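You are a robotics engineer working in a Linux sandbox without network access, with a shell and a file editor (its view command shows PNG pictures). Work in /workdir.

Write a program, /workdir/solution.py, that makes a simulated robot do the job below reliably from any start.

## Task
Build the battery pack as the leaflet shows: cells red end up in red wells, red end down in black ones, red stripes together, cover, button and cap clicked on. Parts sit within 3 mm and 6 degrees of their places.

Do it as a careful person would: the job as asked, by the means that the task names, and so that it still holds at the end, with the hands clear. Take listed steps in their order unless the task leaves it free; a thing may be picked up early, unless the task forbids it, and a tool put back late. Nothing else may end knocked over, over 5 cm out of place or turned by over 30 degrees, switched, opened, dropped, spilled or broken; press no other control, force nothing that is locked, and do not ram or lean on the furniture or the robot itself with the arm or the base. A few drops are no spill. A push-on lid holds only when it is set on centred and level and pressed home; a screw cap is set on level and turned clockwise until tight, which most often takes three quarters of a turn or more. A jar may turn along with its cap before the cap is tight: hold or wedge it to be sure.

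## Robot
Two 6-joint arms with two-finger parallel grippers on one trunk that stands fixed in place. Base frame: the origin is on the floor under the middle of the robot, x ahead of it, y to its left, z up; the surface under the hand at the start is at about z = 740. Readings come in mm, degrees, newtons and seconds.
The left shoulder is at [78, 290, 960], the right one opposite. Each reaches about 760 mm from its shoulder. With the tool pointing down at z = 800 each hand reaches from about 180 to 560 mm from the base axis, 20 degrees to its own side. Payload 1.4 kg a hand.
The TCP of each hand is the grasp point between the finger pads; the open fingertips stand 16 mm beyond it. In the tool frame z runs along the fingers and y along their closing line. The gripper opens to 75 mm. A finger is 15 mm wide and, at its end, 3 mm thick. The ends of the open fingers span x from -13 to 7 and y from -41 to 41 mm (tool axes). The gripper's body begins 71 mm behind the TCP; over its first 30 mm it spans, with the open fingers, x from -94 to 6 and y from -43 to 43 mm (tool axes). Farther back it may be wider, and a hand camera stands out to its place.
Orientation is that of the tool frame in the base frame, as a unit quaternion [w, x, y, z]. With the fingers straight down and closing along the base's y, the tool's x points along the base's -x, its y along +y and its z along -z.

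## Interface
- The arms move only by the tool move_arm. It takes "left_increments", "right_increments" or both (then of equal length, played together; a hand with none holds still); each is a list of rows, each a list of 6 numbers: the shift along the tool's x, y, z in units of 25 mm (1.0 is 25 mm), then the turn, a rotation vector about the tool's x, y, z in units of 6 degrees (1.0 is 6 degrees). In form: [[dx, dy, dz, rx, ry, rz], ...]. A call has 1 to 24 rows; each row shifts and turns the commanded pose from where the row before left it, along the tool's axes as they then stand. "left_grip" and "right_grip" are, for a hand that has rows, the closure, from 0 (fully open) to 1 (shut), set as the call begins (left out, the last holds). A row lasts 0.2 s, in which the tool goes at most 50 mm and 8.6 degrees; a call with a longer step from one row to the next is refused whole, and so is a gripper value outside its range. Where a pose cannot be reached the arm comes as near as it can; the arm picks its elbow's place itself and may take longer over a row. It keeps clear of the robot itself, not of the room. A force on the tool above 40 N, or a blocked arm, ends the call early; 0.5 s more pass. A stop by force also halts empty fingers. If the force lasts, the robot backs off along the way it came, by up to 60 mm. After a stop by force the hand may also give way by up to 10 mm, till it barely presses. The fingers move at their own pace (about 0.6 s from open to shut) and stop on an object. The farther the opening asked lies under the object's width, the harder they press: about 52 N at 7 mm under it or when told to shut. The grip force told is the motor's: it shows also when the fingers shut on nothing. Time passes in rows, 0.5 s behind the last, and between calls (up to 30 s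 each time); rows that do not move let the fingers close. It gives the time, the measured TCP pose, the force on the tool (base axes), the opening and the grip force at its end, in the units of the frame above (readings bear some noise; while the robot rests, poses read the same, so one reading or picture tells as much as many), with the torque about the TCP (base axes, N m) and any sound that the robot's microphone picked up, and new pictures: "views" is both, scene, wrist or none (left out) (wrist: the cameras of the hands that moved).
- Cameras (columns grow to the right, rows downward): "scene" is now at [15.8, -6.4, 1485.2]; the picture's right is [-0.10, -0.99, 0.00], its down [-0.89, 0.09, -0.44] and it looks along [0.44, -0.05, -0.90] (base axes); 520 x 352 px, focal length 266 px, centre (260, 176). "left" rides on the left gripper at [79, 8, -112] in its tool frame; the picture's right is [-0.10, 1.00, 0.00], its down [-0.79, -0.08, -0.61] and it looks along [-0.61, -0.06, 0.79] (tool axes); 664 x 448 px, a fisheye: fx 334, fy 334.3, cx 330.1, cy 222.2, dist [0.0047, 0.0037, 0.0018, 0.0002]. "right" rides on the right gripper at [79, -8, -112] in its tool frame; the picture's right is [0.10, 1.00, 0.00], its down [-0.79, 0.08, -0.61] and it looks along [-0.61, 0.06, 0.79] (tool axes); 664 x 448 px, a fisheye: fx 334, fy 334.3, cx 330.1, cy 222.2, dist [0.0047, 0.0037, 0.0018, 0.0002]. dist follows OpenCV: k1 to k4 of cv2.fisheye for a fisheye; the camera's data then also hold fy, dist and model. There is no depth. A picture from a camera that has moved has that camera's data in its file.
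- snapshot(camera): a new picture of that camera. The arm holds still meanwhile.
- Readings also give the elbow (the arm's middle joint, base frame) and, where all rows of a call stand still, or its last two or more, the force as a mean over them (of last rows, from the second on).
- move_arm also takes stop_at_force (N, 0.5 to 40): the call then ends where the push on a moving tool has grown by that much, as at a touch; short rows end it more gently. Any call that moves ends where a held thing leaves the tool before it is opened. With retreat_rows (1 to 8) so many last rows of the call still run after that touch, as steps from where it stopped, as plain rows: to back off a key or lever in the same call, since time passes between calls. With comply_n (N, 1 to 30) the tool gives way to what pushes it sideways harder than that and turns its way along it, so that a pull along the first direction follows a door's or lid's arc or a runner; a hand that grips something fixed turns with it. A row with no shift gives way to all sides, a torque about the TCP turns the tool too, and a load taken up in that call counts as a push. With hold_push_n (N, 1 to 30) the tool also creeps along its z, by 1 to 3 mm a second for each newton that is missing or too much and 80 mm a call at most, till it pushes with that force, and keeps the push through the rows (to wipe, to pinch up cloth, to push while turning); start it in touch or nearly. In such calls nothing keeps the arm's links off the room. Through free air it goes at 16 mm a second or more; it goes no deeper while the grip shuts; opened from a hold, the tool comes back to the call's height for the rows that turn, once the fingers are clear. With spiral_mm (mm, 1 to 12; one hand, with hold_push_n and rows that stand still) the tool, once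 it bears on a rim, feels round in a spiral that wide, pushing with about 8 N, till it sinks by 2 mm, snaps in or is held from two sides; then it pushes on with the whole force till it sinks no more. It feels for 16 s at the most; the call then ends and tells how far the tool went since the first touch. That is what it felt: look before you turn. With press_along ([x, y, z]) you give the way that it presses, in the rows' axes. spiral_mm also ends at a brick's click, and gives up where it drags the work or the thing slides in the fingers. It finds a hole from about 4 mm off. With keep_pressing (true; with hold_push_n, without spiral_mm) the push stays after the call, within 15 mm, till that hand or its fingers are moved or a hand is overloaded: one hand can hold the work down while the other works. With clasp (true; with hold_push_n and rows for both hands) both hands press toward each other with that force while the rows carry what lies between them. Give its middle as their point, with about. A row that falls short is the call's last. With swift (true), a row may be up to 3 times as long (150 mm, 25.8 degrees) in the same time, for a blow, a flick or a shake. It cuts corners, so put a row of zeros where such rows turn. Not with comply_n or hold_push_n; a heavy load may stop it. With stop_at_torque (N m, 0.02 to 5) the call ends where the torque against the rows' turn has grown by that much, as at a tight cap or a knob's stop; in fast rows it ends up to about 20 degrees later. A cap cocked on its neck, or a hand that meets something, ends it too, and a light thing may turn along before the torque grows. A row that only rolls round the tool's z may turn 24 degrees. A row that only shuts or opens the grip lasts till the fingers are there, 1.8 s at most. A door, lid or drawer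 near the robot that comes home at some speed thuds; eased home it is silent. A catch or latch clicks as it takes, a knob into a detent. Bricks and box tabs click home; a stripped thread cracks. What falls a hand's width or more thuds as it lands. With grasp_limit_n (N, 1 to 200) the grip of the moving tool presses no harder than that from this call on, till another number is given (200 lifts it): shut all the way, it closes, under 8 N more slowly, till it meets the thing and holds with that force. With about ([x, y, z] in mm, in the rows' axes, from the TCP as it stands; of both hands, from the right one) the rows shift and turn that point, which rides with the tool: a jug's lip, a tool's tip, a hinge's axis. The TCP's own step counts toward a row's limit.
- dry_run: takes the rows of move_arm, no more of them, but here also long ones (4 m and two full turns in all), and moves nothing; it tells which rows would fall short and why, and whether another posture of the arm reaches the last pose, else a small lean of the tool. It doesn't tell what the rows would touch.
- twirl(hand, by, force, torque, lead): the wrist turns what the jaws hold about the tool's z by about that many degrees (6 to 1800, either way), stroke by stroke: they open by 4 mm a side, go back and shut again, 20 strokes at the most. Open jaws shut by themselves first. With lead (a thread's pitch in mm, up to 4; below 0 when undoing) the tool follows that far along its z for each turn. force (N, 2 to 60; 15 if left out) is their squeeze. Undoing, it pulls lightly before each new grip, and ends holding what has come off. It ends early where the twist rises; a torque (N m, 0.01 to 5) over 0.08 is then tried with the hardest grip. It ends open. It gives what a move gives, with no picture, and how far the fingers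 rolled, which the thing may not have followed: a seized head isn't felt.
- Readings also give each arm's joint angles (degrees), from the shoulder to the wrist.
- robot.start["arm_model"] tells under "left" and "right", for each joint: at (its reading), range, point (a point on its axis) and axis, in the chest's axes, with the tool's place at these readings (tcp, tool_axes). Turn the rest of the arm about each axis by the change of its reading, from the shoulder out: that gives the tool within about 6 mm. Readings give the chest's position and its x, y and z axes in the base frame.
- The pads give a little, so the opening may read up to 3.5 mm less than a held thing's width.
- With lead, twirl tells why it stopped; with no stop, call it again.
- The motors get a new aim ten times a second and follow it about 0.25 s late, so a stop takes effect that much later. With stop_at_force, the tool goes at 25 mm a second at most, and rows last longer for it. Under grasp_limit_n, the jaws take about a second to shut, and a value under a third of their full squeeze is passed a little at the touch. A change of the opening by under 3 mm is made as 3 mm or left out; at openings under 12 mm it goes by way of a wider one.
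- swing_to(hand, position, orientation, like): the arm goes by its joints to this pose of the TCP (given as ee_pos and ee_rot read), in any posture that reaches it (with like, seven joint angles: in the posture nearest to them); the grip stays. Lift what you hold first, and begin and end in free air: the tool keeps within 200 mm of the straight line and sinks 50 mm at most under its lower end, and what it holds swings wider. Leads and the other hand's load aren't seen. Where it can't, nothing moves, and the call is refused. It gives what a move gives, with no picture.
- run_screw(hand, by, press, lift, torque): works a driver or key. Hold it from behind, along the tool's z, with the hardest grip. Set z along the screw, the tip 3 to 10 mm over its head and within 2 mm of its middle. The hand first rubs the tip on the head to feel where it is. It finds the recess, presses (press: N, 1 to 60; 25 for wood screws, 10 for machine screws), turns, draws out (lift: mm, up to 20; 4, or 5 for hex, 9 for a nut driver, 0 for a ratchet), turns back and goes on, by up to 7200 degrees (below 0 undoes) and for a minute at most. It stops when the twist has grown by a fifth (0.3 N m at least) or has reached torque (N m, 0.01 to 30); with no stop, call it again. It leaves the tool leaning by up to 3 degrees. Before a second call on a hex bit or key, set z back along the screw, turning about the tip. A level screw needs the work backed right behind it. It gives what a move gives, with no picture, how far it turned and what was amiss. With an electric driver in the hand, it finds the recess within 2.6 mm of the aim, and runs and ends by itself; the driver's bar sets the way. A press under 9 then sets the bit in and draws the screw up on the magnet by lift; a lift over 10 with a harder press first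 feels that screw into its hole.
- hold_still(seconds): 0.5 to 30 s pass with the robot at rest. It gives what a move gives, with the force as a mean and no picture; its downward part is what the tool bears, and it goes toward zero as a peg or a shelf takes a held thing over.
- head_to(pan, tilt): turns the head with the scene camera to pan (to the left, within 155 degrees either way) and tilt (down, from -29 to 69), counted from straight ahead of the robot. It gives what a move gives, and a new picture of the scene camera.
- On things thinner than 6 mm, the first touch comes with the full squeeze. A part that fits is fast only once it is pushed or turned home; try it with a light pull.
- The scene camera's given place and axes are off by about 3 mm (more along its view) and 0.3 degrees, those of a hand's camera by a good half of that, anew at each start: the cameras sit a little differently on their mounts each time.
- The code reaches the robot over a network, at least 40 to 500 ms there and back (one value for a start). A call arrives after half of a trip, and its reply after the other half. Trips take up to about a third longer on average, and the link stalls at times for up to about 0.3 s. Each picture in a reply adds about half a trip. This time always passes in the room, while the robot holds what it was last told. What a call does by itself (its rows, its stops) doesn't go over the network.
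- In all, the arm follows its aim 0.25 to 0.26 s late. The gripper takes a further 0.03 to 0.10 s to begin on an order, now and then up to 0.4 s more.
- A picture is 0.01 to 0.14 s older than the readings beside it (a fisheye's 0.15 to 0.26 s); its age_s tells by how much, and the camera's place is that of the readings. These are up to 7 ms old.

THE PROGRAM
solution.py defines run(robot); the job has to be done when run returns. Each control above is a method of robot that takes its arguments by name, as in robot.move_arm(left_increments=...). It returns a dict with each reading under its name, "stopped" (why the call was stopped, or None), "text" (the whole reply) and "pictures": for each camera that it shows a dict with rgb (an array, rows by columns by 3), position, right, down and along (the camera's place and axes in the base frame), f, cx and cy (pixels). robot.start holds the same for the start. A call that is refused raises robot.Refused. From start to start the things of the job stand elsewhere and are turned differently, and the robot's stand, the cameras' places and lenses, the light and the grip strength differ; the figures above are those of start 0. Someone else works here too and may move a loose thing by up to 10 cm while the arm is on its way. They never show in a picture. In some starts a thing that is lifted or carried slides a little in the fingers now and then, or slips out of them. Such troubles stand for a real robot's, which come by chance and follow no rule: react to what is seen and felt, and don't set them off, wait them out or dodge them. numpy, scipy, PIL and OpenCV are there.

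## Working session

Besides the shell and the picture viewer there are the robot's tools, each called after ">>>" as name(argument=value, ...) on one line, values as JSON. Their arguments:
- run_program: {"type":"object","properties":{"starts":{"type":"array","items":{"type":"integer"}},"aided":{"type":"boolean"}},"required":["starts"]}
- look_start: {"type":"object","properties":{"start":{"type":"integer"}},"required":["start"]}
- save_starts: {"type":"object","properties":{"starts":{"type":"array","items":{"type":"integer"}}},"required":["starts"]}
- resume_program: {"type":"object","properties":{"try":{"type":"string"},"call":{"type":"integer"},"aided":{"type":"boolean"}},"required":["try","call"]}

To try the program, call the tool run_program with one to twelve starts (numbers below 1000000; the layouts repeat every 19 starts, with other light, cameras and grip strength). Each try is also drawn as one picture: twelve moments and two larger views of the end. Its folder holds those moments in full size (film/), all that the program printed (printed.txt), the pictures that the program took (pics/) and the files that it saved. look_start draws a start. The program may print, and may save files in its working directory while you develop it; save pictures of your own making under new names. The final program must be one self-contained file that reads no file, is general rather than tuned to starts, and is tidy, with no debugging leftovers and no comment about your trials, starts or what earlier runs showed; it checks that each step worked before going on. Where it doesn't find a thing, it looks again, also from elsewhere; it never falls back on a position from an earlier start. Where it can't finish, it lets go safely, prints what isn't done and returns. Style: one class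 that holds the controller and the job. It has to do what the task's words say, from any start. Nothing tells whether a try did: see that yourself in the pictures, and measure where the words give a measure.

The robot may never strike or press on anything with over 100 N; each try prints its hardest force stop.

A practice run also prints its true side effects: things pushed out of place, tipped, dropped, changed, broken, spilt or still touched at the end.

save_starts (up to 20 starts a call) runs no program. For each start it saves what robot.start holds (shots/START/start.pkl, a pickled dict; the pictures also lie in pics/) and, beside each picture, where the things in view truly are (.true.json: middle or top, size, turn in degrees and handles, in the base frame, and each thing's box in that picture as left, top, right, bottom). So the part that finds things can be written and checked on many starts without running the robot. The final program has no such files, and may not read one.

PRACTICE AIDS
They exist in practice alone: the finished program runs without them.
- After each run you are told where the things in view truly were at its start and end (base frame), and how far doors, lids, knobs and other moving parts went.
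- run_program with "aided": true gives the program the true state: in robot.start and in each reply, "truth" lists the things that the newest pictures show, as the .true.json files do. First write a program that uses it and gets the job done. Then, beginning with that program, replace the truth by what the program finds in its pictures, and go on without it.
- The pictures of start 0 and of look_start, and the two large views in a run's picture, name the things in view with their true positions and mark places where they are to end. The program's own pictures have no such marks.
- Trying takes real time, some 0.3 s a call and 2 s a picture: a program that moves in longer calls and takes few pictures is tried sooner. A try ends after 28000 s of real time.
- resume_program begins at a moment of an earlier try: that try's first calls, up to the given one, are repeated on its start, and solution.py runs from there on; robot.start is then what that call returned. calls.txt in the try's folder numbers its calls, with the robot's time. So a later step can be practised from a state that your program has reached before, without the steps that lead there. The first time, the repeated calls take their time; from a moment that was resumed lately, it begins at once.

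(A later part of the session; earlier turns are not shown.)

```bash
cd /workdir; cat src/d_vision.py src/e_arm.py
```

```text
# ---------------------------------------------------------------- pictures

def make_view(picture, camera_pose=None):
    """A picture with its lens and camera pose; x of that pose is right, y down, z ahead."""
    given = Rotation.from_matrix(np.array([picture["right"], picture["down"], picture["along"]]).T)
    given = pose(picture["position"], given.as_matrix())
    fisheye = picture.get("model") == "fisheye"
    return Record(rgb=np.asarray(picture["rgb"], np.uint8), given=given,
                  pose=given if camera_pose is None else camera_pose, gain=np.ones(3, np.float32),
                  focal=np.array([picture["f"], picture.get("fy", picture["f"])]),
                  centre=np.array([picture["cx"], picture["cy"]]) - PIXEL_OFFSET[fisheye],
                  dist=np.array(picture["dist"]) if fisheye else None, blockers=[])


PIXEL_OFFSET = {True: 0.0, False: 0.5}


def lens_factor(view, theta):
    k, t2 = view.dist, theta * theta
    return 1 + t2 * (k[0] + t2 * (k[1] + t2 * (k[2] + t2 * k[3])))


def project(view, points):
    p = (points - view.pose[:3, 3]) @ view.pose[:3, :3]
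    if view.dist is None:
        scale = 1 / np.maximum(p[..., 2], 1.0)
    else:
        r = np.hypot(p[..., 0], p[..., 1]) + 1e-9
        theta = np.arctan2(r, p[..., 2])
        scale = theta * lens_factor(view, np.minimum(theta, 1.5)) / r
    return p[..., :2] * scale[..., None] * view.focal + view.centre


def rays_through(view, pixels):
    p = (pixels - view.centre) / view.focal
    if view.dist is None:
        return unit(np.c_[p, np.ones(len(p))]) @ view.pose[:3, :3].T
    theta = r = np.hypot(p[:, 0], p[:, 1]) + 1e-9
    for _ in range(4):
        theta = r / lens_factor(view, theta)
    return np.c_[p * (np.sin(theta) / r)[:, None], np.cos(theta)] @ view.pose[:3, :3].T


def in_picture(view, pixels, border=3):
    height, width = view.rgb.shape[:2]
    inside = ((pixels > border) & (pixels < [width - 1 - border, height - 1 - border])).all(-1)
    return inside & (np.linalg.norm(pixels - view.centre, axis=-1) < 1.06 * view.focal[0]
                     if view.dist is not None else True)


def sample(image, pixels):
    """The image's values at pixels given as an array of two axes."""
    pixels = pixels.astype(np.float32)
    return cv2.remap(image, pixels[..., 0], pixels[..., 1], cv2.INTER_LINEAR, borderMode=cv2.BORDER_REPLICATE)


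def smoothed(view, sigma):
    return cv2.GaussianBlur(view.rgb.astype(np.float32), (0, 0), sigma) * view.gain


def expected_edges(view, targets, others, most=900):
    """The edges of the targets that this view should show, with the change of colour across each."""
    eye, parts = view.pose[:3, 3], []
    for index, thing in enumerate(targets):
        m = thing.model
        facing = np.einsum("nij,nj->ni", m.normals, unit(apply(inv(thing.pose), eye) - m.points)) > 0
        sharp = (m.normals[:, 0] * m.normals[:, 1]).sum(1) < 0.7
        k = np.flatnonzero((facing[:, 0] != facing[:, 1]) & (sharp | ~m.hollow) | sharp & (facing[:, 0] | m.hollow))
        parts.append((apply(thing.pose, m.points[k]), m.tangents[k] @ thing.pose[:3, :3].T, np.full(len(k), index), k))
    points, tangents, owner, number = (np.concatenate(c) for c in zip(*parts))
    pixels = project(view, points)
    along = project(view, points + 0.1 * tangents) - pixels
    along_share = np.linalg.norm(along, axis=1) * np.linalg.norm(points - eye, axis=1) / (0.1 * view.focal[0])
    k = np.flatnonzero(in_picture(view, pixels) & (along_share > 0.2))
    if len(k) > 3 * most:
        k = np.sort(np.random.default_rng(0).choice(k, 3 * most, replace=False))
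    points, pixels, owner, number, across = points[k], pixels[k], owner[k], number[k], unit(along[k])[:, ::-1] * [1, -1]
    things = [*targets, *others, *view.blockers]
    offsets = np.array([-1.5, -0.1, 0.1, 1.5])[:, None, None]
    hit = cast(things, eye, rays_through(view, (pixels + offsets * across).reshape(-1, 2)), len(targets))
    depth, met, colour = hit.depth.reshape(4, -1), hit.thing.reshape(4, -1), hit.colour.reshape(4, -1, 3)
    gap = depth - np.linalg.norm(points - eye, axis=1)
    own = ((met[1:3] == owner) & (abs(gap[1:3]) < 1.0 + depth[1:3].clip(0, 2000) / 250)).any(0)
    free = ((met == owner) | (gap > -4)).all(0)
    change, shiny = colour[3] - colour[0], hit.shiny.reshape(4, -1)[[0, 3]].any(0)
    contrast = np.linalg.norm(change, axis=1) / (np.linalg.norm(colour[3] + colour[0], axis=1) / 2 + 60)
    is_edge = np.linalg.norm(colour[2] - colour[1], axis=1) > 0.4 * np.linalg.norm(change, axis=1)
    k = np.flatnonzero(own & free & is_edge & (contrast > 0.09))
    return Record(points=points[k], pixels=pixels[k], across=across[k], change=unit(change[k]), shiny=shiny[k],
                  contrast=contrast[k], owner=owner[k], number=number[k], view=view)


def edge_motion(edges, pivot):
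    """How the edges' pixels move with a twist of their things about the pivot."""
    view, arm = edges.view, edges.points - pivot
    by_shift = np.stack([project(view, edges.points + 0.01 * e) - edges.pixels for e in np.eye(3)], -1) / 0.01
    return np.concatenate([by_shift, np.radians(np.cross(arm[:, None], by_shift))], -1)


def edge_strength(edges, slope, brightness):
    """How well colour slopes, one row for each edge point, agree with the expected change."""
    size = np.linalg.norm(slope, axis=-1)
    agreed = np.maximum(np.einsum("nkc,nc->nk", slope, edges.change), 0.25 * size)
    return np.where(edges.shiny[:, None], size, agreed) / (brightness + 60)


def edge_candidates(edges, reach):
    """The three likeliest places of each edge point along its normal: offsets and weights."""
    steps = np.arange(-reach - 1, reach + 1.1, 0.5)
    image, along = smoothed(edges.view, 0.6), edges.across[:, None, ::-1] * [1, -1]
    line = edges.pixels[:, None] + steps[:, None] * edges.across[:, None]
    profile = sum(sample(image, line + s * along) for s in (-1, 0, 1)) / 3
    slope = (profile[:, 3:] - profile[:, :-3]) / 1.5
    score = edge_strength(edges, slope, np.linalg.norm(profile[:, 3:] + profile[:, :-3], axis=-1) / 2)
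    raw = np.linalg.norm(slope, axis=-1)
    raw = np.where(edges.shiny[:, None], raw, np.maximum(np.einsum("nkc,nc->nk", slope, edges.change), 0.25 * raw))
    before, here, after = raw[:, :-2], raw[:, 1:-1], raw[:, 2:]
    peak = np.where((here > before) & (here >= after), score[:, 1:-1], 0)
    fine = 0.25 * (before - after) / np.minimum(before - 2 * here + after, -1e-6)
    best = np.argsort(-peak, 1)[:, :3]
    offset = np.take_along_axis(steps[2:-3] + 0.25 + fine, best, 1)
    strength = np.take_along_axis(peak, best, 1)
    usual = 0.012 + 0.06 * np.minimum(edges.contrast, 1)[:, None]
    return offset, strength ** 2 / (strength ** 2 + usual ** 2)


def rough_twist(all_edges, motions, centre, cov, rounds=4, count=700):
    """The twist, drawn from the given spread, that lays most edges on slopes of their pictures."""
    rng, root = np.random.default_rng(0), np.linalg.cholesky(cov + 1e-9 * np.eye(6))
    best, width = np.zeros(6), 1.0
    wobble = np.sqrt(np.mean(np.concatenate([((m @ root) ** 2).sum((1, 2)) for m in motions])))
    for _ in range(rounds):
        draws = best + width * rng.standard_normal((count, 6)) * (np.arange(count) > 0)[:, None]
        score = -0.01 * (draws ** 2).sum(1) * sum(min(len(m), 250) for m in motions) / 6
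        sigma = float(np.clip(wobble * width / 6, 1.0, 4.0))
        for edges, motion in zip(all_edges, motions):
            k = np.unique(np.linspace(0, len(motion) - 1, 250).astype(int))
            image = smoothed(edges.view, sigma)
            at = edges.pixels[k, None] + np.einsum("nij,kj->nki", motion[k], centre + draws @ root.T)
            a, b = (sample(image, at + s * sigma * edges.across[k, None]) for s in (-1, 1))
            strength = edge_strength(Record(change=edges.change[k], shiny=edges.shiny[k]), b - a,
                                     np.linalg.norm(a + b, axis=-1) / 2)
            score += (strength / (strength + 0.04 + 0.25 * edges.contrast[k, None])).sum(0)
        best, width = draws[score.argmax()], width * 0.45
    return centre + root @ best


def fit_twist(find_edges, start, cov, sign=1, search=False, reaches=(5, 3)):
    """Refines a pose by edges. find_edges(pose) lists the edges expected in each view at that pose.

    sign is 1 for the pose of a thing and -1 for that of the camera. The result tells the pose, what the
    edges alone know of it (information), its covariance and the share of edge points that were met.
    """
    T, prior = start, np.linalg.inv(cov)
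    fit = Record(pose=T, information=np.zeros((6, 6)), cov=cov, support=0.0, count=0)
    for reach in ((None,) if search else ()) + tuple(reaches):
        all_edges = [e for e in find_edges(T) if len(e.points) > 2]
        if not all_edges:
            return fit
        motions = [sign * edge_motion(e, T[:3, 3]) for e in all_edges]
        home = twist_between(T, start)
        if reach is None:
            T = moved(T, rough_twist(all_edges, motions, home, cov))
            continue
        J = np.concatenate([np.einsum("nij,ni->nj", m, e.across) for e, m in zip(all_edges, motions)])
        offset, weight = (np.concatenate(c) for c in zip(*[edge_candidates(e, reach) for e in all_edges]))
        trust = np.concatenate([np.full(len(m), min(1, 60 / len(m)) / 0.5 ** 2) for m in motions])
        step = np.zeros(6)
        for sigma in np.geomspace(reach / 1.6, 0.7, 8):
            share = weight * np.exp(-0.5 * ((offset - (J @ step)[:, None]) / sigma) ** 2)
            total = share.sum(1)
            share = share / (total + 0.05)[:, None] * weight * trust[:, None]
            information = (J * share.sum(1)[:, None]).T @ J
            step = np.linalg.solve(information + prior, J.T @ (share * offset).sum(1) + prior @ home)
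        T = moved(T, step)
        met = (weight * (abs(offset - (J @ step)[:, None]) < 1.2)).max(1)
        fit = Record(pose=T, information=information, cov=np.linalg.inv(information + prior),
                     support=float(met.mean()), count=len(met), met=met, edges=all_edges)
    return fit


def fit_things(things, views, others, cov, search=False, reaches=(5, 3)):
    """The pose of a thing, and of any that move with it, from views whose cameras are known."""
    middle = things[0].pose @ pose(things[0].model.middle)

    def find_edges(T):
        trial = [thing(t.model, T @ inv(middle) @ t.pose) for t in things]
        return [expected_edges(v, trial, others) for v in views]

    fit = fit_twist(find_edges, middle, cov, 1, search, reaches)
    fit.pose = fit.pose @ pose(-things[0].model.middle)
    return fit


def from_elsewhere(view, T):
    """The view with another guess of its camera's pose. What blocks the view rides with the camera."""
    blockers = [thing(b.model, T @ inv(view.pose) @ b.pose) for b in view.blockers]
    return Record(**{**vars(view), "pose": T, "blockers": blockers})


def fit_camera(view, marks, others, cov, search=False, reaches=(5, 3)):
    """The pose of a camera from things whose poses are known."""
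    return fit_twist(lambda T: [expected_edges(from_elsewhere(view, T), marks, others)], view.pose, cov, -1, search, reaches)


# ---------------------------------------------------------------- the arms

HANDS = ("left", "right")
SIDE = {"left": 1, "right": -1}
JOINT_RANGE = np.array([[-148, 173], [-88, 118], [24, 175], [-88, 88], [2, 178], [-118, 118]], float)
STIFFNESS = np.array([80.0, 80, 80, 10, 10, 10])  # N m for each radian by which a joint trails its command
FRICTION = np.array([0.15, 0.35, 0.4, 0.4, 0.15, 0.2])  # degrees by which a moving joint trails
LINK_LOADS = ((1.3, (0, 0, 132)), (1.0, (-30, 0, 122)), (0.45, (0, 0, 37)), (0.35, (0, 0, 25)), (0.7, (9, 0, 76)))
SHOULDER, UPPER_ARM, FOREARM, WRIST, TOOL_OFFSET = (60, 300, 960), 264, (-60, 0, 245), 74, (44, 0, 166)
POINTING_DOWN = turn("y", 180)

# What a calibration holds: the shoulder's shift, joint offsets, the sag of joints 2 to 5 for each N m,
# and a twist of the tool; with the values and the sigmas that are assumed before anything is measured.
UNCALIBRATED = np.r_[np.zeros(9), 0.1, 0.1, 0.5, 0.5, np.zeros(6)]
CALIBRATION_SIGMA = np.r_[[5.0] * 3, [1.6] * 6, 0.08, 0.08, 0.4, 0.4, [0.6] * 3, [0.15] * 3]


def joint_frames(hand, q):
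    """The frames of the six joints and of the tool."""
    s, q = SIDE[hand], np.moveaxis(np.asarray(q, float), -1, 0)
    links = (pose(np.multiply(SHOULDER, (1, s, 1))) @ turn("z", -s * q[0]), shift(20) @ turn("y", q[1]),
             shift(z=UPPER_ARM) @ turn("y", q[2]), pose(FOREARM) @ turn("y", q[3]),
             shift(z=WRIST) @ turn("x", -s * (q[4] - 90)), turn("z", -s * q[5]), pose(TOOL_OFFSET))
    frames = [links[0]]
    for link in links[1:]:
        frames.append(frames[-1] @ link)
    return frames


def tool_at(hand, q):
    return joint_frames(hand, q)[-1]


def joints_for(hand, T):
    """The joint angles that put the tool at T; beyond the reach the elbow's angle falls out of its range."""
    s, R = SIDE[hand], T[..., :3, :3]
    w = T[..., :3, 3] - R @ TOOL_OFFSET - np.multiply(SHOULDER, (1, s, 1))
    swivel = heading(w)
    M = turn("z", -swivel)[..., :3, :3] @ R
    pitch = np.arctan2(M[..., 0, 2], M[..., 2, 2]) % (2 * np.pi)
    r, z = length(w[..., :2]) - 20 - WRIST * np.sin(pitch), w[..., 2] - WRIST * np.cos(pitch)
    fore = np.hypot(FOREARM[0], FOREARM[2])
    bend = np.arccos(np.clip((r * r + z * z - UPPER_ARM ** 2 - fore ** 2) / (2 * UPPER_ARM * fore), -1, 1))
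    lift = np.arctan2(r, z) - np.arctan2(fore * np.sin(bend), UPPER_ARM + fore * np.cos(bend))
    elbow = bend + np.arctan2(-FOREARM[0], FOREARM[2])
    return np.degrees(np.stack([np.radians(-s * swivel), lift, elbow, pitch - lift - elbow,
                                np.pi / 2 + s * np.arcsin(np.clip(M[..., 1, 2], -1, 1)),
                                -s * np.arctan2(M[..., 1, 0], M[..., 1, 1])], -1))


def range_left(q):
    return np.minimum(q - JOINT_RANGE[:, 0], JOINT_RANGE[:, 1] - q).min(-1)


def torques(hand, frames, point, force, joints=6):
    """What a force at a point asks of the first so many joints."""
    axes = zip((2, 1, 1, 1, 0, 2), (-SIDE[hand], 1, 1, 1, -SIDE[hand], -SIDE[hand]))
    return np.stack([(j < joints) * sign * (np.cross(point - F[..., :3, 3], force) * F[..., :3, axis]).sum(-1) / 1000
                     for j, (F, (axis, sign)) in enumerate(zip(frames, axes))], -1)


def joint_error(hand, calibration, true_q):
    frames = joint_frames(hand, true_q)
    load = sum(torques(hand, frames, apply(frames[j], centre), -9.81 * mass * UP, j + 1)
               for j, (mass, centre) in enumerate(LINK_LOADS, 1))
    return calibration[3:9] + np.r_[0, calibration[9:13], 0] * load


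def true_tool(hand, calibration, q):
    """Where the tool truly is when the joints read q."""
    true_q = q + joint_error(hand, calibration, q + joint_error(hand, calibration, q))
    return pose(calibration[:3]) @ tool_at(hand, true_q) @ moved(np.eye(4), calibration[13:])


def readings_for(hand, calibration, T):
    """What the joints read when the tool truly is at T."""
    true_q = joints_for(hand, pose(-calibration[:3]) @ T @ inv(moved(np.eye(4), calibration[13:])))
    q = true_q - joint_error(hand, calibration, true_q)
    q[..., 2] = np.where(true_q[..., 2] < JOINT_RANGE[2, 0] - 8, 0, q[..., 2])
    return q


def calibrate(hand, calibration, sightings, mount):
    """Fits a calibration to the camera poses that pictures gave. Returns it and its covariance."""
    prior = np.diag(CALIBRATION_SIGMA ** -2.0)
    q, seen, weight = (np.array([getattr(s, name) for s in sightings]) for name in ("q", "camera", "weight"))
    for _ in range(2):
        here = true_tool(hand, calibration, q) @ mount
        J, miss = camera_motion(hand, calibration, q, mount), twist_between(here, seen)
        surprise = np.einsum("ni,nij,nj->n", miss, weight, miss)
        weighted = np.swapaxes(J, 1, 2) @ weight / np.maximum(1, surprise / max(20, 3 * np.median(surprise)))[:, None, None]
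        cov = np.linalg.inv(prior + (weighted @ J).sum(0))
        calibration = calibration + cov @ (np.einsum("nij,nj->i", weighted, miss) + prior @ (UNCALIBRATED - calibration))
    return calibration, cov


def camera_motion(hand, calibration, q, mount):
    """How the camera's pose changes with each number of the calibration."""
    here = true_tool(hand, calibration, q) @ mount
    return np.stack([twist_between(here, true_tool(hand, calibration + 0.01 * e, q) @ mount) / 0.01
                     for e in np.eye(len(calibration))], -1)
```

```bash
cd /workdir; cat src/f_find.py src/g_paths.py src/k_robot.py; cat dev/survey.py lib.py cal.py
```

```text
# ---------------------------------------------------------------- finding things

def find_bench(view, board_z):
    """The bench's frame, which lies in the nest, from a picture of the head camera."""
    pixel = 4.0
    xs, ys = np.arange(-50, 950, pixel), np.arange(-850, 850, pixel)
    plane = np.stack([*np.meshgrid(xs, ys, indexing="ij"), np.full((len(xs), len(ys)), board_z)], -1)

    def detail(image):
        image = np.log(image.astype(np.float32) + 20)
        return np.tanh(4 * (cv2.GaussianBlur(image, (0, 0), 1) - cv2.GaussianBlur(image, (0, 0), 6)))

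    seen = detail(sample(smoothed(view, 0.6), project(view, plane)))
    around = np.stack([*np.meshgrid(np.arange(-260, 261, pixel), np.arange(-460, 461, pixel), indexing="ij")], -1)
    rays = unit(np.c_[around.reshape(-1, 2), np.full(around[..., 0].size, -3000.0)])
    fits = []
    for yaw in range(-105, -74, 5):
        things = [thing(shape, turn("z", yaw)) for shape in (GROUND, BENCH, TRAY)]
        drawn = detail(cast(things, 3000 * UP, rays).colour.reshape(*around.shape[:2], 3))
        _, score, _, (column, row) = cv2.minMaxLoc(cv2.matchTemplate(seen, drawn, cv2.TM_CCOEFF_NORMED))
        fits.append((score, shift(xs[row] + 260, ys[column] + 460, board_z) @ turn("z", yaw)))
    T = max(fits, key=lambda fit: fit[0])[1]
    return fit_things([thing(BENCH, T), thing(TRAY, T)], [view], [thing(GROUND, T)], spread(8, 8, 3, 0.01, 0.01, 2), True)


def find_leaflet(view, bench):
    """The leaflet stands on the table behind the board."""
    fits = [fit_things([thing(LEAFLET, bench @ shift(x, 185, -BOARD_HEIGHT + 4) @ turn("z", 90))], [view],
                       [thing(GROUND, bench)], spread(20, 25, 1, 0.5, 0.5, 5), True) for x in range(-120, 121, 60)]
    return max(fits, key=lambda fit: fit.support)


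def find_camera(view, bench, others, cov):
    """A camera's pose from the bench; while the arm is little known, the search starts from many guesses."""
    doubt = np.sqrt(np.trace(cov[3:, 3:]))
    if doubt < 1.5:
        return fit_camera(view, [bench], others, cov, doubt > 0.6)
    guess, fits = view.pose, []
    for twist in np.random.default_rng(0).multivariate_normal(np.zeros(6), cov, 40) * (np.arange(40) > 0)[:, None]:
        fits.append(fit_camera(from_elsewhere(view, moved(guess, twist)), [bench], others, cov, True, (8, 5, 3)))
        if len(fits) > 2 and max(fit.support for fit in fits) > 0.75:
            break
    return max(fits, key=lambda fit: fit.support)


def balance(view, things):
    """Sets a view's gain so that the board, or else the table, shows its usual colour."""
    height, width = view.rgb.shape[:2]
    pixels = np.stack(np.meshgrid(np.arange(8, width, 16), np.arange(8, height, 16)), -1).reshape(-1, 2)
    pixels = pixels[in_picture(view, pixels)]
    hit = cast([*things, *view.blockers], view.pose[:3, 3], rays_through(view, pixels))
    for colour in (BOARD, TABLE):
        on_it = pixels[(abs(hit.colour - colour) < 1).all(1) & (hit.depth < 900)]
        if len(on_it) > 25:
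            seen = np.percentile(view.rgb[on_it[:, 1], on_it[:, 0]], 60, axis=0)
            view.gain = (np.array(colour) / np.maximum(seen, 10)).astype(np.float32)
            return


# ---------------------------------------------------------------- room to move

def finger_cloud():
    """Balls (x, y, z, radius) that cover the finger at +y when the jaws are shut."""
    sections, balls = np.array(FINGER_SECTIONS), []
    for z in (16, 12, 8, 3, -3, -11, -20, -30, -40, -50, -62):
        front, back, thick = (np.interp(-z, -sections[:, 0], sections[:, k]) for k in (1, 2, 3))
        gap = 4 + (16 - z) / 10
        balls += [(x, y, z, (16 - z) / 30) for x in np.linspace(back, front, int((front - back) / gap) + 2)
                  for y in np.linspace(0, thick, int(thick / 12) + 2)]
    return np.array(balls)


FINGER_CLOUD = finger_cloud()
PALM_CLOUD = np.array([(x, y, z, 12) for x in np.linspace(-85, -2, 7) for y in np.linspace(-45, 45, 7) for z in (-73, -92)]
                      + [(x, 0, -140, 18) for x in range(0, 81, 16)]
                      + [(86, y, -121, 32) for y in (-8, 8)]
                      + [(-44, 0, -125, 42), (-44, 0, -170, 48), (-44, 0, -230, 70)], float)


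def hand_cloud(opening):
    one = FINGER_CLOUD + (0, opening / 2, 0, 0)
    return np.vstack([one, one * (1, -1, 1, 1), PALM_CLOUD])


def part_cloud(shape, T):
    """Points on a part's edges, for a part that lies at T in the tool frame."""
    points = shape.points[~shape.hollow]
    points = points[np.unique(np.round(points / 7), axis=0, return_index=True)[1]]
    return np.c_[apply(T, points), np.zeros(len(points))]


def distance_to(points, things, most):
    """How far points are from the nearest of the things, up to a limit; hollows count as filled."""
    gap, low, high = np.full(len(points), float(most)), points.min(0), points.max(0)
    for t in things:
        middle = apply(t.pose, t.model.middle)
        if length(middle - middle.clip(low, high)) > t.model.radius + most:
            continue
        local = apply(inv(t.pose), points)
        near = np.flatnonzero(((local > t.model.low - most) & (local < t.model.high + most)).all(1))
        for solid in t.model.solids if len(near) else ():
            if not solid.painted:
                gap[near] = np.minimum(gap[near], (local[near] @ solid.normals.T - solid.offsets).max(1))
    return gap


def clearance(tools, cloud, things, most=40):
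    """The room that is left round a cloud of balls, for each of the tool poses."""
    points, gap = apply(tools, cloud[:, :3]), np.empty(np.shape(tools)[:-2] + (len(cloud),))
    for group in (cloud[:, 3] <= 12, cloud[:, 3] > 12):
        if group.any():
            some = points[..., group, :]
            gap[..., group] = distance_to(some.reshape(-1, 3), things, most + cloud[group, 3].max()).reshape(some.shape[:-1])
    return np.minimum((gap - cloud[:, 3]).min(-1), most)


def travelled(tools):
    """The way covered along tool poses; a turn counts as the way of the hand's far corners."""
    twist = twist_between(tools[:-1], tools[1:])
    return np.r_[0, np.cumsum(np.maximum(length(twist[:, :3]), 5.0 * length(twist[:, 3:])) + 1e-6)]


def resampled(values, at, places):
    return np.stack([np.interp(places, at, column) for column in values.T], -1)


def raised(hand, calibration, q, height):
    """Joint angles along a lift by this height, drawn in toward the shoulder where the reach ends."""
    T, way = true_tool(hand, calibration, q), [q]
    inward = unit((np.multiply(SHOULDER, (1, SIDE[hand], 1)) - T[:3, 3]) * (1, 1, 0))
    for up in np.linspace(0, height, int(np.ceil(height / 15)) + 1)[1:]:
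        options = readings_for(hand, calibration, pose(up * UP + np.outer(np.arange(0, 160, 4), inward)) @ T)
        fine = np.flatnonzero(range_left(options) > min(2, range_left(q)) - 0.01)
        way += [options[fine[0]]] if len(fine) else []
    return way


def find_path(hand, calibration, start, goal, cloud, things, margin=20):
    """Joint angles from start to goal, up, over and down again, as low as leaves room; with the room left."""
    ends = true_tool(hand, calibration, np.array([start, goal]))
    lows, at_ends = apply(ends, cloud[:, :3])[..., 2].min(1), clearance(ends, cloud, things)
    levels = [lows.min()] + [z for z in lows.min() + np.arange(20, 260, 25)]
    best = None
    for level in levels:
        first, last = (raised(hand, calibration, q, max(0, level - low)) for q, low in zip((start, goal), lows))
        corners = np.array(first[:-1] + list(np.linspace(first[-1], last[-1], 12)) + last[-2::-1])
        way = travelled(true_tool(hand, calibration, corners))
        places = np.linspace(0, way[-1], int(way[-1] / 9) + 3)
        path = resampled(corners, way, places)
        room = clearance(true_tool(hand, calibration, path), cloud, things)
        wanted = np.minimum(margin, np.minimum(at_ends[0] - 1.5 + 0.2 * np.maximum(places - 70, 0),
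                                               at_ends[1] - 1.5 + 0.2 * np.maximum(way[-1] - places - 70, 0)))
        found = Record(joints=path, way=places, room=room, lack=(wanted - room).max())
        best = found if best is None or found.lack < best.lack - 1 else best
        if found.lack <= 0:
            break
    return best


def paced(path, fastest=40.0):
    """One set of joint angles for each row: slow at the ends and where room is scarce."""
    step = np.clip(1.2 * path.room, 9, fastest)
    step[[0, -1]] = 7
    step = np.sqrt((step ** 2 + 22 * abs(path.way[:, None] - path.way)).min(1))
    rows = np.r_[0, np.cumsum(np.diff(path.way) * 2 / (step[1:] + step[:-1]))]
    return resampled(path.joints, rows, np.linspace(0, rows[-1], int(np.ceil(rows[-1])) + 1)[1:])


def viewpoints(hand, mount, point, distance):
    """Tool poses from which the hand's camera sees a point clear of the fingers, with their awkwardness."""
    yaw, lean = (a.ravel() for a in np.meshgrid(np.arange(-100, 101, 20), np.arange(-20, 51, 10)))
    outward = heading(point - np.multiply(SHOULDER, (1, SIDE[hand], 1)))
    seen_at = mount[:3, 3] + distance * np.array([-np.sin(np.radians(16)), 0, np.cos(np.radians(16))])
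    tools = pose(point) @ turn("z", outward / 2 + yaw) @ turn("y", -lean) @ POINTING_DOWN @ pose(-seen_at)
    return tools, (yaw / 40) ** 2 + ((lean + 5) / 20) ** 2


# ---------------------------------------------------------------- the controller

UNMODELLED = spread(0.6, 0.6, 0.6, 0.2, 0.2, 0.2)
PARKED = np.array([-35.0, 0, 105, 75, 90, -20])


class Stuck(Exception):
    """The job cannot go on."""


class PackBuilder:
    def __init__(self, robot):
        self.robot, self.reading = robot, robot.start
        self.arms = {hand: Record(command=self.read_pose(hand), calibration=UNCALIBRATED, sightings=[], nudge=np.eye(4),
                                  cov=np.diag(CALIBRATION_SIGMA ** 2), held=None, parked=False,
                                  mount=inv(self.read_pose(hand)) @ make_view(robot.start["pictures"][hand]).pose)
                     for hand in HANDS}
        self.bench, self.furniture, self.pack, self.loose, self.views = None, [], [], [], []

    # ------------------------------------------------------------ readings

    def read_pose(self, hand):
        w, *vector = self.reading[hand + "_ee_rot"]
        return pose(self.reading[hand + "_ee_pos"], Rotation.from_quat([*vector, w]).as_matrix())

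    def joints(self, hand):
        return joints_for(hand, self.read_pose(hand))

    def opening(self, hand):
        return max(0.0, self.reading[hand + "_width"])

    def tool(self, hand):
        """The true pose of the tool."""
        return true_tool(hand, self.arms[hand].calibration, self.joints(hand)) @ self.arms[hand].nudge

    def joints_to(self, hand, tool):
        return readings_for(hand, self.arms[hand].calibration, tool @ inv(self.arms[hand].nudge))

    def things(self, *but):
        return [t for t in self.furniture + self.pack + self.loose if not any(t is b for b in but)]

    # ------------------------------------------------------------ moving

    def play(self, commands, opening=None, look=False):
        """Sends joint angles, one set for each row, to one hand or both. Tells whether all rows ran."""
        rows = {}
        for hand, joints in commands.items():
            last, rows[hand] = self.arms[hand].command, []
            for T in tool_at(hand, joints):
                for step in line_between(last, T, 48, 8.3):
                    rows[hand].append((twist_between(np.eye(4), inv(last) @ step) / np.repeat([25, 6], 3), step))
                    last = step
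        count = max(map(len, rows.values())) + 2 * look
        for first in range(0, count, 24):
            order = {"views": "wrist" if look and first + 24 >= count else "none"}
            for hand, all_rows in rows.items():
                some = (all_rows + [(np.zeros(6), all_rows[-1][1])] * count)[first:min(first + 24, count)]
                order[hand + "_increments"] = [row.tolist() for row, _ in some]
                self.arms[hand].command = some[-1][1]
                if opening is not None:
                    order[hand + "_grip"] = float(np.clip(1 - opening / 75, 0, 1))
            self.reading = self.robot.move_arm(**order)
            if self.reading["stopped"]:
                for hand in commands:
                    self.anchor(hand)
                return False
        return True

    def anchor(self, hand):
        """Makes the arm's present pose its commanded one."""
        self.arms[hand].command = self.read_pose(hand)
        try:
            self.reading = self.robot.swing_to(hand=hand, position=self.reading[hand + "_ee_pos"],
                                               orientation=self.reading[hand + "_ee_rot"],
                                               like=self.reading[hand + "_joint angles"])
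        except self.robot.Refused:
            pass

    def follow(self, hand, joints, opening=None, look=False):
        """Leads the joints through the given angles, each ahead of its friction."""
        change = np.diff(np.vstack([self.joints(hand), joints]), axis=0)
        self.arms[hand].parked = False
        return self.play({hand: joints + FRICTION * np.clip(change / 0.12, -1, 1)}, opening, look)

    def cloud(self, hand, opening=None):
        held = self.arms[hand].held
        cloud = hand_cloud(max(self.opening(hand), opening or 0))
        return cloud if held is None else np.vstack([cloud, part_cloud(held.model, held.in_tool)])

    def travel(self, hand, joints, opening=None, look=False):
        """Goes through free air to the given joint angles, with the other arm out of the way."""
        other = HANDS[hand == "left"]
        if not self.arms[other].parked and joints is not PARKED:
            self.park(other)
        for _ in range(3):
            path = find_path(hand, self.arms[hand].calibration, self.joints(hand), joints,
                             self.cloud(hand, opening), self.things())
            if self.follow(hand, paced(path), opening, look):
                if length(tool_at(hand, joints)[:3, 3] - self.read_pose(hand)[:3, 3]) < 12:
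                    return True
                self.anchor(hand)
        return False

    def park(self, hand):
        self.travel(hand, PARKED)
        self.arms[hand].parked = True

    # ------------------------------------------------------------ looking

    def picture(self, hand):
        pictures = self.reading["pictures"]
        return pictures.pop(hand) if hand in pictures else self.robot.snapshot(camera=hand)["pictures"][hand]

    def find_mount(self, hand, picture):
        """The fingers in the picture tell how the camera sits on the hand."""
        arm, (*fingers, palm) = self.arms[hand], hand_things(np.eye(4), self.opening(hand))
        cov = spread(0.9, 0.9, 3, 0.03, 0.03, 0.03, axes=arm.mount)
        fit = fit_camera(make_view(picture, arm.mount), fingers, [palm], cov, reaches=(10, 6, 3))
        arm.mount = fit.pose if fit.support > 0.5 else arm.mount

    def look(self, hand):
        """A picture of the hand's camera. The bench in it tells the camera's true pose and calibrates the arm."""
        arm, q = self.arms[hand], self.joints(hand)
        view = make_view(self.picture(hand), true_tool(hand, arm.calibration, q) @ arm.mount)

        def blockers():
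            tool = view.pose @ inv(arm.mount)
            return hand_things(tool, self.opening(hand)) + [thing(arm.held.model, tool @ arm.held.in_tool) for _ in [0] if arm.held]

        view.blockers = blockers()
        motion = camera_motion(hand, arm.calibration, q, arm.mount)
        cov = motion @ arm.cov @ motion.T + UNMODELLED
        fit = find_camera(view, self.bench, self.things(self.bench), cov)
        if fit.support > 0.55 and fit.count > 30:
            weight = np.linalg.inv(np.linalg.inv(fit.information + 1e-6 * np.eye(6)) + UNMODELLED)
            arm.sightings.append(Record(q=q, camera=fit.pose, weight=weight))
            arm.calibration, arm.cov = calibrate(hand, arm.calibration, arm.sightings, arm.mount)
            view.pose = fit.pose
        arm.nudge = inv(true_tool(hand, arm.calibration, q)) @ view.pose @ inv(arm.mount)
        view.blockers, view.fit = blockers(), fit
        balance(view, self.things())
        self.views.append(view)
        return view

    def look_at(self, point, distance=300, hands=HANDS, unlike=()):
        """A picture of a point from where a hand gets easily, and not from where the given views were taken."""
        options = []
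        for hand in hands:
            tools, cost = viewpoints(hand, self.arms[hand].mount, point, distance)
            q, eyes = self.joints_to(hand, tools), apply(tools, self.arms[hand].mount[:3, 3])
            cost = cost + np.maximum(0, -SIDE[hand] * point[1] / 40) + 2 * self.arms[hand].parked
            for view in unlike:
                cost += 12 * np.exp(-(angle_between(eyes - point, view.pose[:3, 3] - point) / 20) ** 2)
            options += [(cost[k], hand, tools[k], q[k]) for k in np.flatnonzero(range_left(q) > 4)]
        for _, hand, tool, q in sorted(options, key=lambda option: option[0]):
            if clearance(tool, hand_cloud(0), self.things()) > 25 and self.travel(hand, q, opening=0, look=True):
                return self.look(hand)
        return None

    def find_furniture(self):
        """With both arms aside, the head camera finds the bench and the leaflet."""
        for hand in HANDS:
            self.find_mount(hand, self.reading["pictures"].pop(hand))
        self.play({hand: np.linspace(self.joints(hand), PARKED, 9)[1:] for hand in HANDS})
        for pan, tilt in ((0, 62), (15, 55), (-15, 55), (0, 68), (0, 45)):
            self.reading = self.robot.head_to(pan=pan, tilt=tilt)
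            view = make_view(self.reading["pictures"]["scene"])
            fit = find_bench(view, 740 + BOARD_HEIGHT)
            if fit.support > 0.6:
                break
        else:
            raise Stuck("the bench is not to be seen")
        for arm in self.arms.values():
            arm.parked = True
        self.bench, self.pack = thing(BENCH, fit.pose), [thing(TRAY, fit.pose)]
        self.furniture = [self.bench, thing(GROUND, fit.pose), thing(LEAFLET, find_leaflet(view, fit.pose).pose)]
        balance(view, self.things())
        self.overview = view

    def survey(self):
        """Pictures of the whole bench, each half by the hand on its side."""
        for hand in HANDS:
            for x, y in ((70, -70), (110, -170), (280, -170), (430, -130), (380, 50), (230, 60), (60, 60)):
                self.look_at(apply(self.bench.pose, (-SIDE[hand] * x, y, 0)), hands=[hand])


import pickle,time
np.set_printoptions(suppress=True,precision=1,linewidth=200)
def slim(v): return Record(**{k:x for k,x in vars(v).items() if k not in('blockers','fit')})
def run(robot):
    b=PackBuilder(robot); log=open('log.txt','w'); V=[]; seen={}
    look=b.look
    def look2(h):
        arm=b.arms[h]; pred=true_tool(h,arm.calibration,b.joints(h))@arm.mount; t=time.process_time()
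        v=look(h); print(h,b.reading['clock'],'sup %.2f'%v.fit.support,v.fit.count,twist_between(pred,v.pose),'nudge',twist_between(np.eye(4),arm.nudge),'cpu %.1f'%(time.process_time()-t),file=log,flush=True)
        w=slim(v); w.hand=h; w.tool=b.tool(h); w.opening=b.opening(h); w.q=b.joints(h); w.support=v.fit.support; V.append(w)
        for t in b.reading.get('truth',[]): seen[t['name'],tuple(t['centre'])]=t
        return v
    b.look=look2
    b.find_furniture(); b.survey()
    for h in HANDS: print(h,b.arms[h].calibration,file=log)
    pickle.dump(dict(V=V,scene=slim(b.overview),bench=b.bench.pose,leaf=b.furniture[2].pose,truth=list(seen.values()),arms={h:(a.calibration,a.mount) for h,a in b.arms.items()}),open('survey.pkl','wb'))
    print('min support',min(v.support for v in V),len(V))
import glob,pickle,time,sys
exec(compile(''.join(open(f).read() for f in sorted(glob.glob('/workdir/src/*.py'))),'/workdir/v/all.py','exec'))
open('/workdir/v/all.py','w').write(''.join(open(f).read() for f in sorted(glob.glob('/workdir/src/*.py'))))
from truth import truth,nest
np.set_printoptions(suppress=True,precision=1,linewidth=200)
def overlay(view,things,others=(),sc=3,size=None,at=None,lab=None):
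    im=cv2.resize((255*(view.rgb[...,::-1]/255.)**.75).astype('u1'),None,fx=sc,fy=sc,interpolation=cv2.INTER_CUBIC)
    if len(things):
        e=expected_edges(view,things,others,most=3000)
        for p in e.pixels: cv2.circle(im,tuple(np.round(((p+.5)*sc-.5)*4).astype(int)),3,(255,0,255),-1,cv2.LINE_AA,2)
    if size:
        c=(project(view,apply(things[0].pose,things[0].model.middle) if at is None else np.array(at,float))*sc).astype(int)
        im=cv2.getRectSubPix(im,size,(float(c[0]),float(c[1])))
    im=im[::-1,::-1].copy() if view.dist is not None else im
    if lab is not None: cv2.putText(im,str(lab),(3,14),0,.5,(0,0,0),3); cv2.putText(im,str(lab),(3,14),0,.5,(0,255,255))
    return im
def tile(ims,cols,out='/workdir/v/a.png'):
    ims=list(ims)
    while len(ims)%cols: ims.append(ims[0]*0)
    cv2.imwrite(out,np.vstack([np.hstack(ims[i:i+cols]) for i in range(0,len(ims),cols)]))
from lib import *
from scipy.optimize import least_squares
np.set_printoptions(suppress=True,precision=2,linewidth=200)
def load(run):
    D=pickle.load(open(f'runs/{run}/survey.pkl','rb')); b=D['bench']; s=int(run.split('start')[1])
    print(run,'bench err',b[:3,3]-[*nest(s),752],heading(b[:3,0]).round(2))
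    bench=thing(BENCH,b); oth=[thing(GROUND,b),thing(TRAY,b)]
    for v in D['V']:
        v.blockers=hand_things(v.tool,v.opening)
        f=max([fit_camera(v,[bench],oth,spread(4,4,4,1,1,1),se,(8,5,3,3)) for se in(0,1)],key=lambda f:f.support); v.f=f; v.d=twist_between(v.pose,f.pose)
    return D
for run in sys.argv[1:]:
    D=load(run)
    for h in HANDS:
        V=[v for v in D['V'] if v.hand==h]; mount=D['arms'][h][1]
        S=[Record(q=v.q,camera=v.f.pose,weight=np.linalg.inv(np.linalg.inv(v.f.information+1e-6*np.eye(6))+UNMODELLED)) for v in V]
        c=UNCALIBRATED
        for _ in range(3): c,cov=calibrate(h,c,S,mount)
        print(h,c[:13]); pq=PARKED
        for v in V:
            Tc=v.f.pose@inv(mount); dq=readings_for(h,c,Tc)-v.q
            print('  sup %.2f>%.2f'%(v.support,v.f.support),'res',twist_between(true_tool(h,c,v.q)@mount,v.f.pose).round(1),'sd',np.sqrt(np.diag(v.f.cov)).round(1)[:3],'dq',dq.round(1),'dir',np.sign(v.q-pq).astype(int),'q',v.q.round().astype(int)); pq=v.q
```

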